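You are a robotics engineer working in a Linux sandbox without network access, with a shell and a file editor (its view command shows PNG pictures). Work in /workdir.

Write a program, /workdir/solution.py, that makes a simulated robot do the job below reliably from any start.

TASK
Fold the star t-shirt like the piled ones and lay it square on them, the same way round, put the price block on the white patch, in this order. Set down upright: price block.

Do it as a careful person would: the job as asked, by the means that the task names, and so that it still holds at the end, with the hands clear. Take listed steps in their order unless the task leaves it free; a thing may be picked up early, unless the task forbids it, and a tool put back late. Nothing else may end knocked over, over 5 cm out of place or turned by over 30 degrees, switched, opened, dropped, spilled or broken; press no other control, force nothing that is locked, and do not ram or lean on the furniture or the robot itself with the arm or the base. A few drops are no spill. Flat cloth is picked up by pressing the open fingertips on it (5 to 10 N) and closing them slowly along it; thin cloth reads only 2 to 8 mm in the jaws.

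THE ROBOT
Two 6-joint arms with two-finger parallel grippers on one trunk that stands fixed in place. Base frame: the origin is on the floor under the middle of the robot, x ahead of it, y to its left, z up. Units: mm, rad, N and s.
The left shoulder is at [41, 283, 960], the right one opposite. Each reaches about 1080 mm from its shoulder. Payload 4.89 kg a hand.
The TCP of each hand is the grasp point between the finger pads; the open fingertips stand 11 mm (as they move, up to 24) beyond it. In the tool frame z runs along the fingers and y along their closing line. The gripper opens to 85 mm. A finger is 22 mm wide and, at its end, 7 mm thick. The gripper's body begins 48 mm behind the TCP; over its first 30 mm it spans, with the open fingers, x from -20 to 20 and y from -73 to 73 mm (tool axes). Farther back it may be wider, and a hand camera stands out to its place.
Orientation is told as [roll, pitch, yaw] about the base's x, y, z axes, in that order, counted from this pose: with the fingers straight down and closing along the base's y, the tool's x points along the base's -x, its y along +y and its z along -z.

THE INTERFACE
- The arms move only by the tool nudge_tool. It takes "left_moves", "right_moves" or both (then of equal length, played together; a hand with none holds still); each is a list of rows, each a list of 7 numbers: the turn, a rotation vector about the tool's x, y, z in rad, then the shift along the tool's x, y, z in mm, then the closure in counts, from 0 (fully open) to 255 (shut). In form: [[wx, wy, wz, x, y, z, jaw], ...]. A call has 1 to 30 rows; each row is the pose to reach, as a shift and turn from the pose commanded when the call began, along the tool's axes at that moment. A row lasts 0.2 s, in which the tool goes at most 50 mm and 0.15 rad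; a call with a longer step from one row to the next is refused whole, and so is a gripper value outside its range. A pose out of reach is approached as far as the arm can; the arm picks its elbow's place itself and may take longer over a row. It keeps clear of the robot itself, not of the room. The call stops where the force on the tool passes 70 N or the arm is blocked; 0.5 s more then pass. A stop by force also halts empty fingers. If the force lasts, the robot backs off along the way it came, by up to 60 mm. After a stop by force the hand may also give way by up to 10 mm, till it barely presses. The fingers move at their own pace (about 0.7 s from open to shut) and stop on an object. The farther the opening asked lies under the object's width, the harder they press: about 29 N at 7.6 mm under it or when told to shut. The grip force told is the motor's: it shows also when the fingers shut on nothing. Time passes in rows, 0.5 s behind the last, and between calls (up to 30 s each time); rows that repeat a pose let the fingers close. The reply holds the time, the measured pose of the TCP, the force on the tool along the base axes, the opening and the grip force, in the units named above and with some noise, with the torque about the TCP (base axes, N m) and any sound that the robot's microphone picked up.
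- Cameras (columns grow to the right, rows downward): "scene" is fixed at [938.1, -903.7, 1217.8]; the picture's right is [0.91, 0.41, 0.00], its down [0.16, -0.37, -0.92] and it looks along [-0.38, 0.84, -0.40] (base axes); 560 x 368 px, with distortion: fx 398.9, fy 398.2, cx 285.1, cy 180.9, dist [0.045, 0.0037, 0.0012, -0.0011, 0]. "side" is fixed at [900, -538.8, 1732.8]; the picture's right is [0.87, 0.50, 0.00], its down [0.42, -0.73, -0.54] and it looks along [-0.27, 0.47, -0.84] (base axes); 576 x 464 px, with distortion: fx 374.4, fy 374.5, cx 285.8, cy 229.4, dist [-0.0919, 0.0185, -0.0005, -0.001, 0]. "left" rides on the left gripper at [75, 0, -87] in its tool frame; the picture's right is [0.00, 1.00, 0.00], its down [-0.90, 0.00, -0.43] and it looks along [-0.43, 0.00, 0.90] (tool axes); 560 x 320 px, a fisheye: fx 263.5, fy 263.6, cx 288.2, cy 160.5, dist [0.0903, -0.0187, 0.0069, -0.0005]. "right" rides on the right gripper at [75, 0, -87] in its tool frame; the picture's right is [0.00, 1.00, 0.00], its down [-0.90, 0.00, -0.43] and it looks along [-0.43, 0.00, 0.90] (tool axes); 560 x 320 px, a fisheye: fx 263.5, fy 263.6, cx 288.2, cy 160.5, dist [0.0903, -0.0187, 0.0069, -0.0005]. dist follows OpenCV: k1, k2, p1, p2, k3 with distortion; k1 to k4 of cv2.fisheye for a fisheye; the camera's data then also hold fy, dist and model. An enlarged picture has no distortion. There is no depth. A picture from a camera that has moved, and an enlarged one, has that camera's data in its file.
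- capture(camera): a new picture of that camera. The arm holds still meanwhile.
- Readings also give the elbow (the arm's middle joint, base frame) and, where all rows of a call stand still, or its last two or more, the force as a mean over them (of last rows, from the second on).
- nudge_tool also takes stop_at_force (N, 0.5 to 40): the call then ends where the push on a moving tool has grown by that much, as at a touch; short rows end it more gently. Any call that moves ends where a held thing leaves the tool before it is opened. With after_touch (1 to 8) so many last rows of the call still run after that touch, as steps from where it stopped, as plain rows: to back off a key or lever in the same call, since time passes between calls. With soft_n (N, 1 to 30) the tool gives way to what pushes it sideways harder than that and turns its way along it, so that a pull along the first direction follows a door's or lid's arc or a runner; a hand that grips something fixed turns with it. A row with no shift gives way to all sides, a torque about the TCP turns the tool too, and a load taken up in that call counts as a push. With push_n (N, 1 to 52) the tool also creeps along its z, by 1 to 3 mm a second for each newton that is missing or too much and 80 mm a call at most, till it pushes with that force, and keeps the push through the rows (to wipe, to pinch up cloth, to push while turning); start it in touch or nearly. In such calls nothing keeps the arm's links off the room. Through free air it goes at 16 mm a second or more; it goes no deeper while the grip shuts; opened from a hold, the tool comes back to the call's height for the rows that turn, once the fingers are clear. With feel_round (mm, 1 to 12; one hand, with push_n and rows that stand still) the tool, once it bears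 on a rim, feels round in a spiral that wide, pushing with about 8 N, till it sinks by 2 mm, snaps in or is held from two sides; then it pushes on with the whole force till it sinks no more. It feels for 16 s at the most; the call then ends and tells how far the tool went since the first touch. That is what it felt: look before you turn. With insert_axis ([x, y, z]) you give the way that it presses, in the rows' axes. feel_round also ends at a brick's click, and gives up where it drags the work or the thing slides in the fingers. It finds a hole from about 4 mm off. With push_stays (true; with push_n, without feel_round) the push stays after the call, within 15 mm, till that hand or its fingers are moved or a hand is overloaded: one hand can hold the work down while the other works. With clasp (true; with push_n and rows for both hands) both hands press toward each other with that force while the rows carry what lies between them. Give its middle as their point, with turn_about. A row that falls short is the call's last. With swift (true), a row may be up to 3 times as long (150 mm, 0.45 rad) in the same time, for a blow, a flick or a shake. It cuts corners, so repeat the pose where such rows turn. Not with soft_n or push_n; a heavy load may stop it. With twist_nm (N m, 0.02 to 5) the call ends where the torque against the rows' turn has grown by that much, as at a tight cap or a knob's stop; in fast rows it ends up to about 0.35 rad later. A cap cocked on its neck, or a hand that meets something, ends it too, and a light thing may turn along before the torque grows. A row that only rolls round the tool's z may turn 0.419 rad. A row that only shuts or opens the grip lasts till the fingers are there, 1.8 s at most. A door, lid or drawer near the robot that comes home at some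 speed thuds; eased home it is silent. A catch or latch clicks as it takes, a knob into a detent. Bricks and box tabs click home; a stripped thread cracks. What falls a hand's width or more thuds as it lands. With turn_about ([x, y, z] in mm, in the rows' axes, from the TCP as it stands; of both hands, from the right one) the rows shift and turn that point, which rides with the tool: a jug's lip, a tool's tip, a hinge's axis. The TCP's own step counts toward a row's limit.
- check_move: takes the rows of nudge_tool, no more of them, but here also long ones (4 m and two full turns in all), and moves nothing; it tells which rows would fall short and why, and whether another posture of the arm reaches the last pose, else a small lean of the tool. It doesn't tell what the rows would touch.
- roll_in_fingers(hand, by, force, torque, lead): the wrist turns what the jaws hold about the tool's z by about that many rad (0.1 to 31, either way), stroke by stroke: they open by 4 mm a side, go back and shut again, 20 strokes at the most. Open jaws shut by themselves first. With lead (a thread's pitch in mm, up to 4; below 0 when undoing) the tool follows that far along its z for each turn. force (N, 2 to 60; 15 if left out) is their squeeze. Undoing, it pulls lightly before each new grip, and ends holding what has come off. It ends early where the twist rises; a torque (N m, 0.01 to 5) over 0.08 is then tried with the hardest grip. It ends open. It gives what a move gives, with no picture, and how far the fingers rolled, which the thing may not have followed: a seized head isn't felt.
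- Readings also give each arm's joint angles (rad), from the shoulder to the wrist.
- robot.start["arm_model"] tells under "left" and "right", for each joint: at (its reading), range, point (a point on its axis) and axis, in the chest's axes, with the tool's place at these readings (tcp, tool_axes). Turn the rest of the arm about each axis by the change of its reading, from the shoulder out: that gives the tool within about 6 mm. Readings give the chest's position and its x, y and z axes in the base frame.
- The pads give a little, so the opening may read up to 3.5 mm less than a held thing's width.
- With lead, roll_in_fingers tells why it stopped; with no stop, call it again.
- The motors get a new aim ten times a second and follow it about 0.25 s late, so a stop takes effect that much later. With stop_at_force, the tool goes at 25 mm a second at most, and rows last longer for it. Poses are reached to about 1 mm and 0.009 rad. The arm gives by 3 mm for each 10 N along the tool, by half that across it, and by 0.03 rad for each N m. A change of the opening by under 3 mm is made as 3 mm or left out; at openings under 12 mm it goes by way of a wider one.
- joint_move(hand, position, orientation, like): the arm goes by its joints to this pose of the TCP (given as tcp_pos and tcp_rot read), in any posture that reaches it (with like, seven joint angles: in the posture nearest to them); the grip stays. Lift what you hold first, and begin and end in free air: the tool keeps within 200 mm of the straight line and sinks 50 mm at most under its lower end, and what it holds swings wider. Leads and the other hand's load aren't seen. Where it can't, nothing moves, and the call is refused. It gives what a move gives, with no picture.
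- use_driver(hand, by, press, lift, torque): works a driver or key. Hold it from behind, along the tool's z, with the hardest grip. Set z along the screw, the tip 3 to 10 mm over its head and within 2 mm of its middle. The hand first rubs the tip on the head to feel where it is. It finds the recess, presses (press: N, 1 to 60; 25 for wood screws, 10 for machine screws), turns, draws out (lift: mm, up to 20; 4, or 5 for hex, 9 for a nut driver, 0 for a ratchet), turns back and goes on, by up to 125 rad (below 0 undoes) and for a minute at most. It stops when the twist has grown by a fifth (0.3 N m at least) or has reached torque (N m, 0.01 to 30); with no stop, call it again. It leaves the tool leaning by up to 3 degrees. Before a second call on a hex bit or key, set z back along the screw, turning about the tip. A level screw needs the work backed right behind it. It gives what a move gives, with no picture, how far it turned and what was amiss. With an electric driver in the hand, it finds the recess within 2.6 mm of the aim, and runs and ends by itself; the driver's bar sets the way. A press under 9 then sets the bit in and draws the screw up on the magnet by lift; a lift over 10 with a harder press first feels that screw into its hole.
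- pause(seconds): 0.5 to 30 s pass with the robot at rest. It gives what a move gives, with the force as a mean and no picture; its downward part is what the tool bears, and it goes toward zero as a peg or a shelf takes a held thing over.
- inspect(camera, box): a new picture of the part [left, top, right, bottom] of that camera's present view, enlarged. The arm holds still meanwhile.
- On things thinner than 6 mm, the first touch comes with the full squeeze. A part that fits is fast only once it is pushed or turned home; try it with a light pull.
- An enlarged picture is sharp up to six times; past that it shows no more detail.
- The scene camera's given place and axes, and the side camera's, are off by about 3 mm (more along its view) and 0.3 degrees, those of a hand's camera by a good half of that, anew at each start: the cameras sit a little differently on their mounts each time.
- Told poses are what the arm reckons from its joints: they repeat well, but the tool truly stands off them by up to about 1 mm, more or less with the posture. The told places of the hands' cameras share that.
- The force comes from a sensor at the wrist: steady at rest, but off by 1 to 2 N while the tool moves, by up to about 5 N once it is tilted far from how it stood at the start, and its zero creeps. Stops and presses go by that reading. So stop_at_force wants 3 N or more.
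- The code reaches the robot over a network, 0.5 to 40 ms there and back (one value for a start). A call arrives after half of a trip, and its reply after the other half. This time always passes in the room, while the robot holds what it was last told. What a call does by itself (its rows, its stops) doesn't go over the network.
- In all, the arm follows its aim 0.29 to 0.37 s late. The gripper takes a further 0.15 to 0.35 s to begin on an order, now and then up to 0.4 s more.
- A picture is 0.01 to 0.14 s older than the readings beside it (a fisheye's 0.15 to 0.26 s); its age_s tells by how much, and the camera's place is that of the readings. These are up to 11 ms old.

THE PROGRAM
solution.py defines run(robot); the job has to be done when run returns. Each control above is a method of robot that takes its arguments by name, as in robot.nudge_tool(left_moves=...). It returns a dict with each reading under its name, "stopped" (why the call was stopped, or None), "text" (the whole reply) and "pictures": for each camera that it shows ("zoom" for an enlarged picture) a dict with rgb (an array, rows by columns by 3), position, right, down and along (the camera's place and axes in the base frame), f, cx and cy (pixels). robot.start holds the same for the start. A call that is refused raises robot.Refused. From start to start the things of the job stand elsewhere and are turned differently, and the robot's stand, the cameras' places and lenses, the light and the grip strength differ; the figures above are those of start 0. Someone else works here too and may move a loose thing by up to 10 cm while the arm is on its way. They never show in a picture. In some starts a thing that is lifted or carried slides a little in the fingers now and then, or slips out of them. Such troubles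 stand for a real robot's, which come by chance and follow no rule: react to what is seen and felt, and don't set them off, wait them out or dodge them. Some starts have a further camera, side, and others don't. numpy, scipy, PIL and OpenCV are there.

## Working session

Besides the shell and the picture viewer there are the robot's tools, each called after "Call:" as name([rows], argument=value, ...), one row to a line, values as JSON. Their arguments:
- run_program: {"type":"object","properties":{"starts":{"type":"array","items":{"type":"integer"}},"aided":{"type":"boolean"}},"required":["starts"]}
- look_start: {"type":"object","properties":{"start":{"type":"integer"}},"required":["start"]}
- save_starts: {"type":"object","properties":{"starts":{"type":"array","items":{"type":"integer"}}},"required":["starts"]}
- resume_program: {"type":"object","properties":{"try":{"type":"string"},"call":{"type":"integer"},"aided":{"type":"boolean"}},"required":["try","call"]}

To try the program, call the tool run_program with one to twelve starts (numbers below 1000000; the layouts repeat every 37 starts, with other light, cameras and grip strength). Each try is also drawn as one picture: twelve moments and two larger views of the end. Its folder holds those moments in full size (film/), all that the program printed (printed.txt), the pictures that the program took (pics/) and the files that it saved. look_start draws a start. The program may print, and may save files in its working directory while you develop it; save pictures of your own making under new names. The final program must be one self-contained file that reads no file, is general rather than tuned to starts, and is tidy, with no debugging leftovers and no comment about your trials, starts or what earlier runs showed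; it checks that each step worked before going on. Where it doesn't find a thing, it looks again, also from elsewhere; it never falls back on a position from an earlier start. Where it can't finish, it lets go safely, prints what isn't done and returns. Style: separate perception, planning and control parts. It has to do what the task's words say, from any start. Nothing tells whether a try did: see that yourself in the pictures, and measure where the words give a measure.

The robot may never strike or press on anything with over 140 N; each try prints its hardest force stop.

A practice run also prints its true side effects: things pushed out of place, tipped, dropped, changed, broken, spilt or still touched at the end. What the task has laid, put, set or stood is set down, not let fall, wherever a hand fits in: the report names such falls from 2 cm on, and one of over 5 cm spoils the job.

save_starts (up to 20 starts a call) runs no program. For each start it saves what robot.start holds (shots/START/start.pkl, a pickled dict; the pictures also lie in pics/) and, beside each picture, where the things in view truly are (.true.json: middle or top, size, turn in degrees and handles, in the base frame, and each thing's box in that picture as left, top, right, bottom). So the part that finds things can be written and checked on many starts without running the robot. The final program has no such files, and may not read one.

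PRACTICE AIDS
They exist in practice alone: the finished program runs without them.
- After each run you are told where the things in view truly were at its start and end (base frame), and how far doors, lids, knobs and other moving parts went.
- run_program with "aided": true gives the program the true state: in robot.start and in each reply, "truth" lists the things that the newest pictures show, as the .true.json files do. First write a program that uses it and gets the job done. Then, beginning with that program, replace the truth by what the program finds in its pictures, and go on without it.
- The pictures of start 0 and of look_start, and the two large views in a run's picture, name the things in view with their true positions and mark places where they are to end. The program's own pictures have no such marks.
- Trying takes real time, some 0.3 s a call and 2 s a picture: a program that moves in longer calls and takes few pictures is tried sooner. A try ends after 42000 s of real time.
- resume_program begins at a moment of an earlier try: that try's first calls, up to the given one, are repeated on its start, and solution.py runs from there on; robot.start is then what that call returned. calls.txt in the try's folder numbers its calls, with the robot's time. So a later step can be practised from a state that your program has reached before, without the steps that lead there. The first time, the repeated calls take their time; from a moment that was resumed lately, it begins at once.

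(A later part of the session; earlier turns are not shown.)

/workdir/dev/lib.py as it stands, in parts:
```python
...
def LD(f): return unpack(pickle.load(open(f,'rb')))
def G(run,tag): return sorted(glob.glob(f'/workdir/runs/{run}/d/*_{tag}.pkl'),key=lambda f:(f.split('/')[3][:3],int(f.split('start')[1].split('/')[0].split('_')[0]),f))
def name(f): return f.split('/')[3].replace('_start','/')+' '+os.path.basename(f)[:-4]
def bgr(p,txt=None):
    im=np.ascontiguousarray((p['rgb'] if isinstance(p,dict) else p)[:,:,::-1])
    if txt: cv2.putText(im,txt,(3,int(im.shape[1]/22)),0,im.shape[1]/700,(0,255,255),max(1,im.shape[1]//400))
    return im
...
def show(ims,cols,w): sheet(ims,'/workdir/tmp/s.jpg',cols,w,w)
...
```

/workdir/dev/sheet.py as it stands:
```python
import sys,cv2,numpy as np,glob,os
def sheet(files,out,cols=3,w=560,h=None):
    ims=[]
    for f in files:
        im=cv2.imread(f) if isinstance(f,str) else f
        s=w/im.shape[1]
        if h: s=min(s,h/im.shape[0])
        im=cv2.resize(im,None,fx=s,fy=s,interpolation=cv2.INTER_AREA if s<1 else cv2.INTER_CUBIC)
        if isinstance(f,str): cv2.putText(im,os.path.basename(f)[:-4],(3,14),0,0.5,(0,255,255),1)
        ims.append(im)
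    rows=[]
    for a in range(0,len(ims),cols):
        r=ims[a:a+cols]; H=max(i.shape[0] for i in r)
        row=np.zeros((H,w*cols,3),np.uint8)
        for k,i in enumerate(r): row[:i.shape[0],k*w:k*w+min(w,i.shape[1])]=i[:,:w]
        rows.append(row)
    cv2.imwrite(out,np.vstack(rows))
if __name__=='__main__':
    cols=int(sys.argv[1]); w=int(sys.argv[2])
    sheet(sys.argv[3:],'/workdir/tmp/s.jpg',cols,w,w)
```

View /workdir/tmp/piled.jpg

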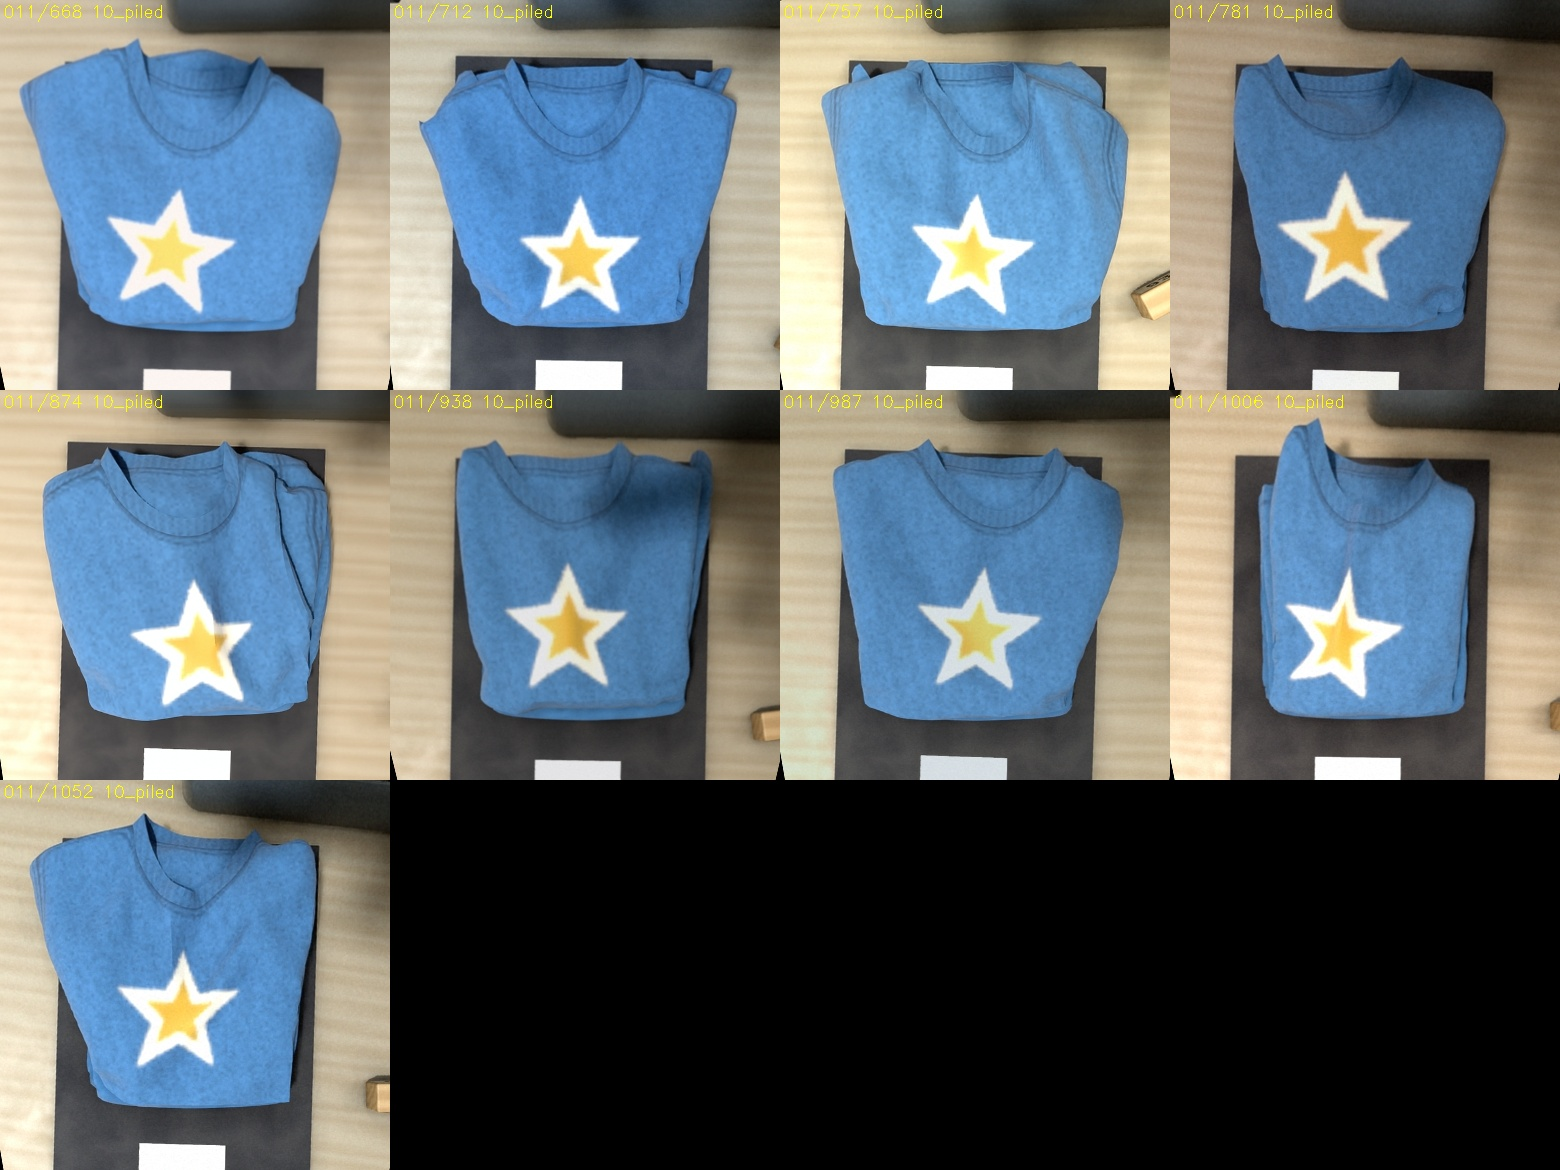

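View /workdir/tmp/strip.jpg

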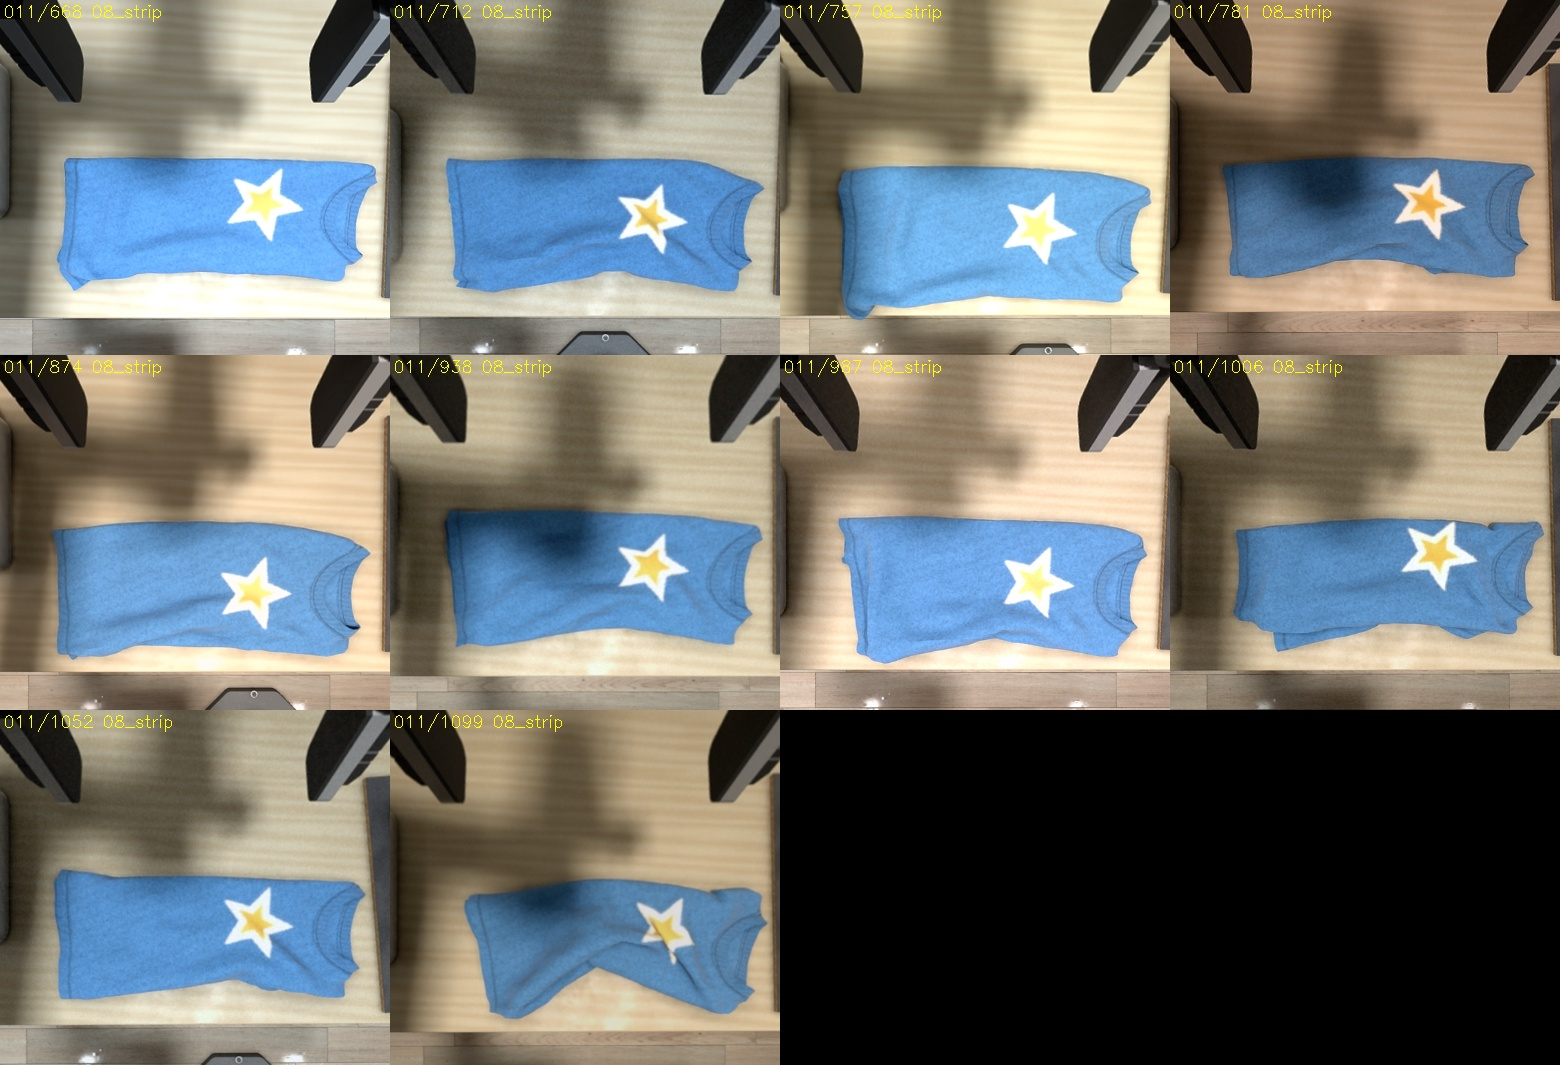

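View /workdir/tmp/C.jpg

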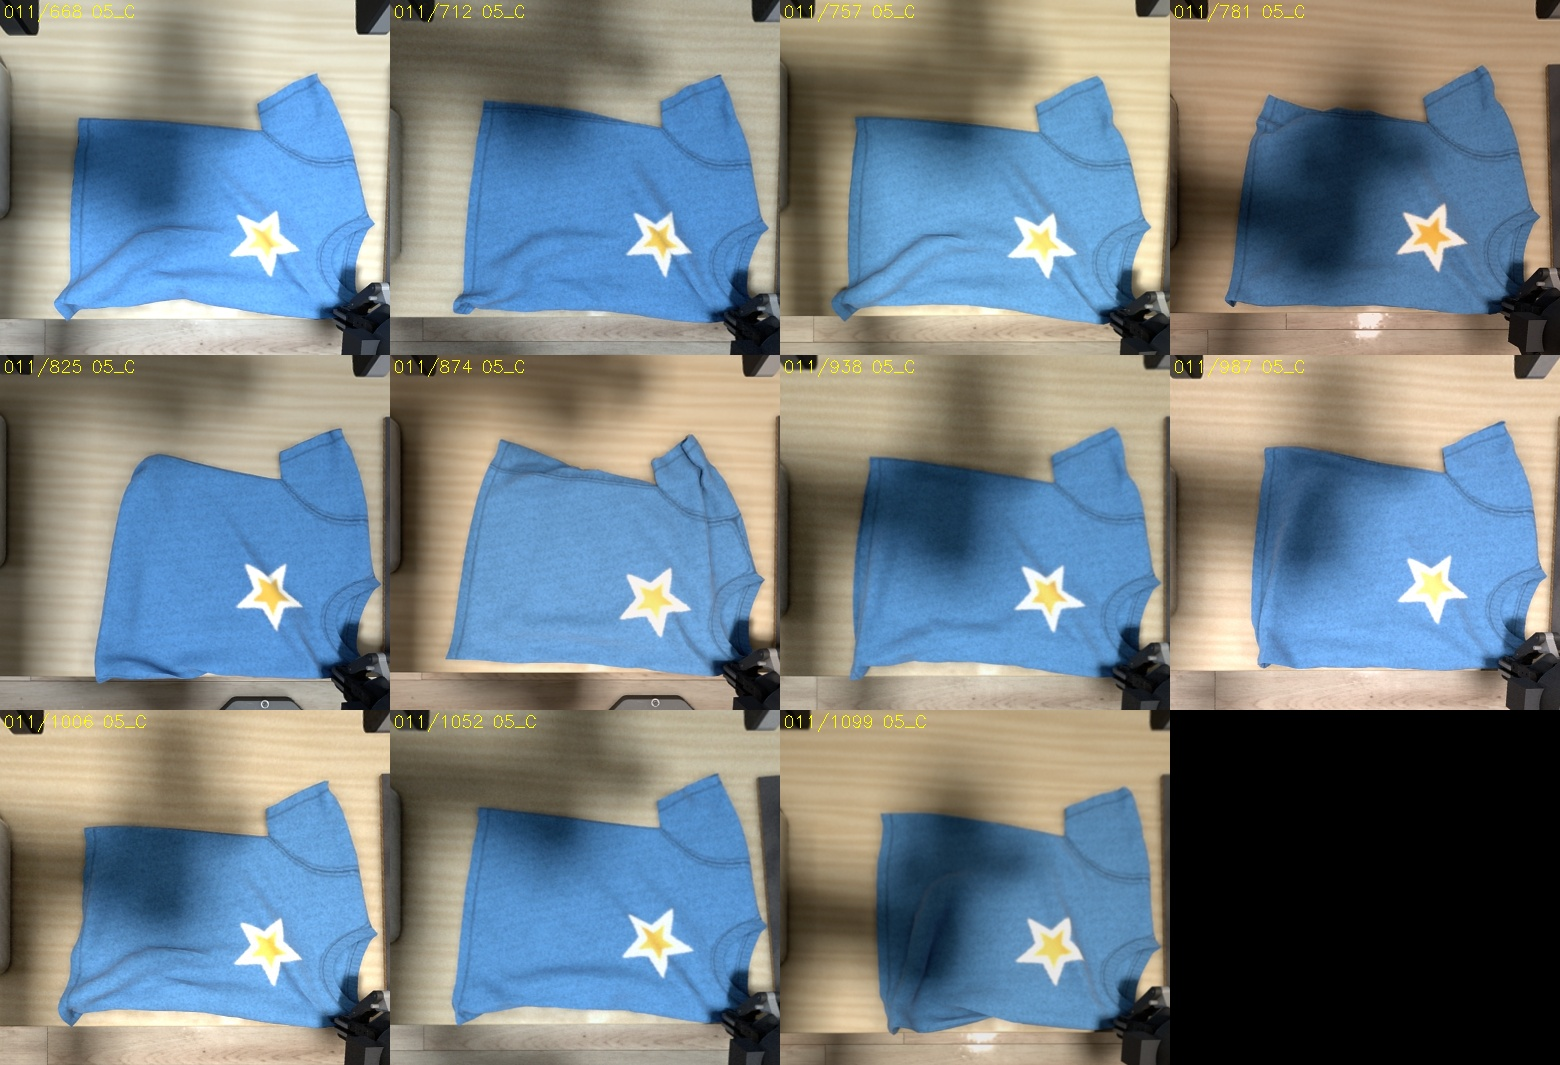

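View /workdir/tmp/diag.jpg

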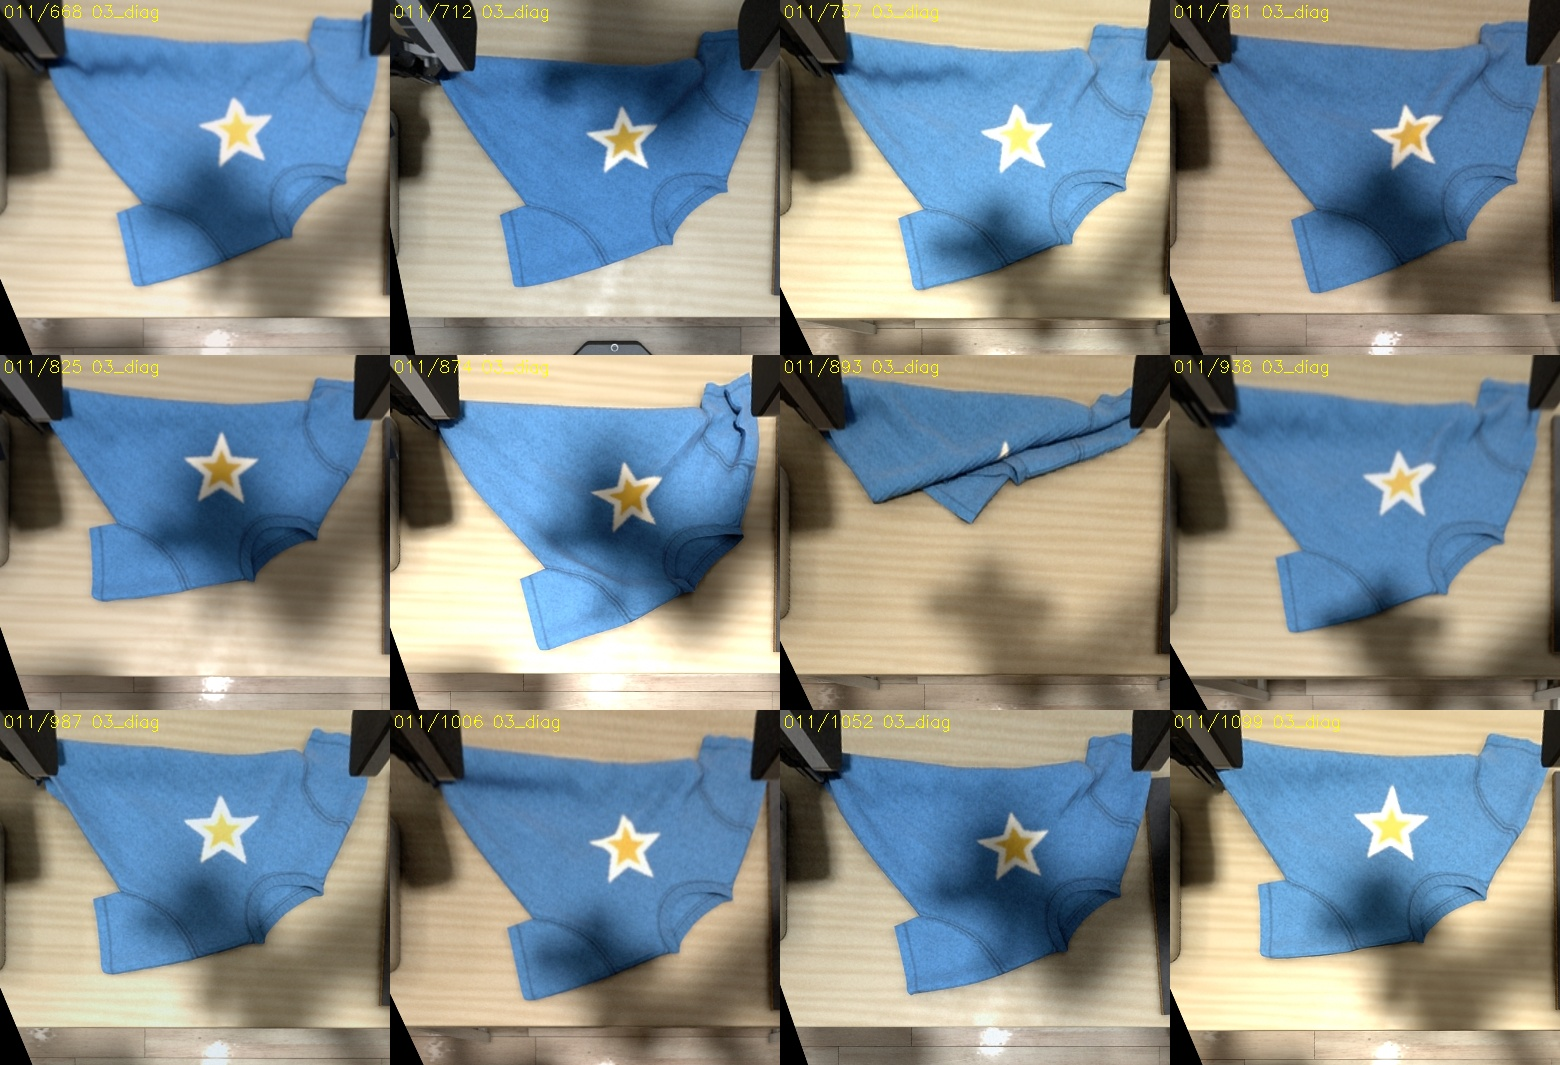

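```bash
cd /workdir; cat > tmp/m.py <<'E'
import sys; sys.path.insert(0,'/workdir/dev')
from lib import *
ims=[]
for tag in('hangS','rev','over','end'):
    for f in G('011*',tag):
        if any(s in f for s in('712','757','938','874')): ims.append(bgr(LD(f)['pics'][1],name(f)))
show(ims,4,390)
E
python3 tmp/m.py; sed -n '/^diag at/,$p' runs/011_start712/log.txt | cut -c1-190; tail -n 4 runs/011_start{825,893,1099}/log.txt | cut -c1-250
```

```text
diag at 276 0.0
   t=44.0 r=968 n=14 l:[490, 274, 1117] F[0.3, -0.9, -0.8] gap 1.9/41.8 r:[490, -173, 1118] F[-0.6, -0.3, -0.3] gap 2.3/41.8 
   truth [[551, 69, 922], [491, 271, 1095], [558, 153, 800], [483, -171, 1104]] [550.0, -90.0, 897.0] 0.21
   t=47.5 r=1028 n=14 l:[830, 272, 788] F[-0.3, -0.4, 0.0] gap 1.5/41.7 r:[829, -171, 789] F[-0.5, -0.2, -0.2] gap 2.3/41.9 
   t=50.1 r=1067 n=6 r:[815, -176, 875] F[0.0, -0.2, 0.1] gap 45.2/0.2 
   t=52.6 r=1105 n=9 r:[686, 36, 1122] F[0.1, -0.1, -0.2] gap 85.1/0.1 
diag [[131, 404], [268, 596], [-14, 476], [330, 138], [94, 234]] [2.0, 27.0, 2.0, 10.0] 0.68 top 49.0
fit 1.0 0.41 [84.2, 224.7] -135.05 [[-159.8, -93.9], [-392.4, -133.0], [-108.0, -247.3], [-112.7, 235.0], [-13.5, 0.3]]
shoulder [44.0, 318.7] -64
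   t=54.8 r=1141 n=7 r:[602, -5, 834] F[0.1, 0.0, 0.1] gap 30.4/0.0 
   t=56.1 r=1159 n=3 r:[602, -5, 766] F[-0.5, -0.7, 5.2] gap 30.4/0.3 
   t=64.4 r=1311 n=9 r:[603, -5, 766] F[0.0, 0.9, 7.0] gap 4.6/5.1 
W 356.97
um 306
   t=68.1 r=1369 n=15 l:[851, 227, 1109] F[0.1, -1.2, -0.7] gap 1.5/42.0 r:[851, -138, 1106] F[-1.7, -0.6, 0.0] gap 2.7/41.5 
   truth [[846, 219, 833], [856, 224, 1089], [846, -66, 946], [892, -94, 766]] [869.0, -162.0, 1008.0] 0.19
   t=71.7 r=1422 n=14 l:[500, 225, 785] F[0.7, 0.2, -0.3] gap 1.5/42.0 r:[499, -137, 782] F[-0.4, -0.1, 0.2] gap 2.7/41.3 
   t=74.2 r=1461 n=6 l:[486, 232, 872] F[-0.1, 0.2, -0.3] gap 45.2/0.2 
   t=76.8 r=1502 n=10 l:[677, 61, 1202] F[-0.4, 0.4, -0.3] gap 85.1/0.0 
C [[238, 534], [-52, 562], [71, 258], [273, 203], [20, 156]] [7.0, 10.0, 3.0, 7.0] 0.79 top 31.0
fit 1.0 0.62 [21.8, 119.8] [12.1, 137.9] -99.64 [[-444.6, 143.8], [-423.7, -146.8], [-144.5, 25.4], [-124.1, 233.7], [-35.4, -7.8]] R [-56.6, -86.5]
hem -426.65 [-2.8, 542.5]
   t=79.7 r=1548 n=10 l:[556, 219, 834] F[-0.2, 0.3, 0.3] gap 30.0/0.0 
   t=81.0 r=1569 n=3 l:[556, 218, 766] F[-0.8, 0.5, 5.4] gap 30.4/0.3 
   t=84.9 r=1631 n=9 l:[556, 218, 766] F[-1.4, 0.1, 8.0] gap 2.7/41.7 
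W 353.43
   t=88.0 r=1676 n=12 l:[583, 218, 1111] F[0.1, -0.2, 0.0] gap 2.7/41.2 r:[583, -134, 1111] F[0.1, -0.1, 0.0] gap 2.7/41.9 
   truth [[584, 256, 869], [577, 219, 1039], [562, -94, 937], [618, -59, 766]] [582.0, -156.0, 1000.0] 0.17
   t=90.8 r=1712 n=10 l:[748, 219, 939] F[-0.6, 0.0, -0.1] gap 2.7/41.9 r:[748, -134, 939] F[-0.2, -0.2, -0.1] gap 2.7/42.2 
   truth [[685, 257, 742], [741, 221, 867], [721, -94, 766], [614, -62, 748]] [756.0, -158.0, 829.0] 0.35
   t=93.5 r=1756 n=10 l:[538, 225, 772] F[0.1, -0.9, -0.2] gap 2.7/41.7 r:[539, -141, 771] F[-1.1, -0.9, 1.0] gap 2.7/41.7 
   t=96.6 r=1784 n=9 l:[520, 232, 900] F[-0.1, -0.8, -0.8] gap 21.7/0.0 r:[522, -151, 899] F[-1.4, -0.9, 0.1] gap 21.7/0.1 
   t=99.9 r=1787 n=13 l:[684, 60, 1058] F[-0.3, 0.9, -0.4] gap 85.1/0.1 r:[498, -344, 978] F[-0.4, 0.0, 0.4] gap 85.1/0.0 
strip [[127, 580], [30, 549], [128, 228], [49, 263], [76, 162]] [2.0, 2.0, 16.0, 5.0] 0.48 top 36.0
strip size 444.23 ang -89.79 edges [[-93.0, 76.0], [-80.0, 91.0], [-68.0, 92.0], [-86.0, 94.0], [-91.0, 91.0]] truth [[-443.3, 54.4], [-412.7, -42.7], [-91.3, 54.2], [-126.6, -24.7], [-25.5,
   t=101.5 r=1789 n=4 l:[709, 95, 917] F[-0.4, 0.3, 0.6] gap 44.1/0.1 
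   t=104.0 r=1791 n=9 l:[709, 36, 833] F[-0.2, 0.2, 0.3] gap 44.1/0.1 r:[569, 35, 834] F[-1.1, -0.3, 0.0] gap 44.1/0.1 
   t=105.3 r=1801 n=3 l:[710, 35, 766] F[-1.3, 0.8, 6.0] gap 44.5/0.3 r:[570, 34, 766] F[-1.5, -1.1, 4.4] gap 44.1/0.5 
   t=110.0 r=1904 n=9 l:[710, 35, 768] F[-0.8, 2.5, 8.0] gap 2.7/41.7 r:[569, 34, 769] F[-0.4, 0.8, 6.4] gap 4.2/42.0 
pile um 145
   t=116.4 r=2017 n=28 l:[861, -258, 1031] F[-1.0, -0.5, -0.7] gap 2.7/41.7 r:[860, -407, 1036] F[-2.0, -0.8, 0.2] gap 3.0/41.8 
   truth [[860, -244, 809], [884, -411, 811], [874, -337, 852], [886, -289, 852]] [884.0, -325.0, 827.0] 0.13
   t=119.8 r=2080 n=12 l:[628, -252, 816] F[0.3, 0.4, 2.7] gap 2.7/42.2 r:[621, -404, 816] F[-1.7, -0.6, 1.8] gap 3.0/41.8 
   t=122.6 r=2129 n=9 l:[598, -216, 952] F[-1.4, -0.5, -0.7] gap 23.9/0.2 r:[575, -414, 952] F[-2.4, -0.8, 0.9] gap 24.3/0.1 
   t=126.3 r=2134 n=15 r:[764, -335, 1098] F[0.0, -0.1, 0.1] gap 85.1/0.0 l:[498, 317, 978] F[-0.2, -0.3, -0.4] gap 85.1/0.1 
piled [[98, 115], [106, -110], [82, -16], [78, 41], [104, 15]] [30.0, 55.0, 56.0, 58.0] 0.31 top 91.0
piled [[-100.7, -76.8], [104.1, -120.2], [107.1, 110.9], [-88.5, 85.5]] [([730.0, -335.0, 779.0], -91.0), ([740.0, -332.0, 758.0], -93.0)] [730.0, -334.0, 779.0]
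==> runs/011_start825/log.txt <==
  File "solution.py", line 315, in play
    raise Trouble(f"a move ended early: {stopped or 'the pose is out of reach'}")
<run_path>.Trouble: a move ended early: the pose is out of reach


==> runs/011_start893/log.txt <==
  File "solution.py", line 315, in play
    raise Trouble(f"a move ended early: {stopped or 'the pose is out of reach'}")
<run_path>.Trouble: a move ended early: the pose is out of reach


==> runs/011_start1099/log.txt <==
  File "solution.py", line 315, in play
    raise Trouble(f"a move ended early: {stopped or 'the pose is out of reach'}")
<run_path>.Trouble: a move ended early: the pose is out of reach
```

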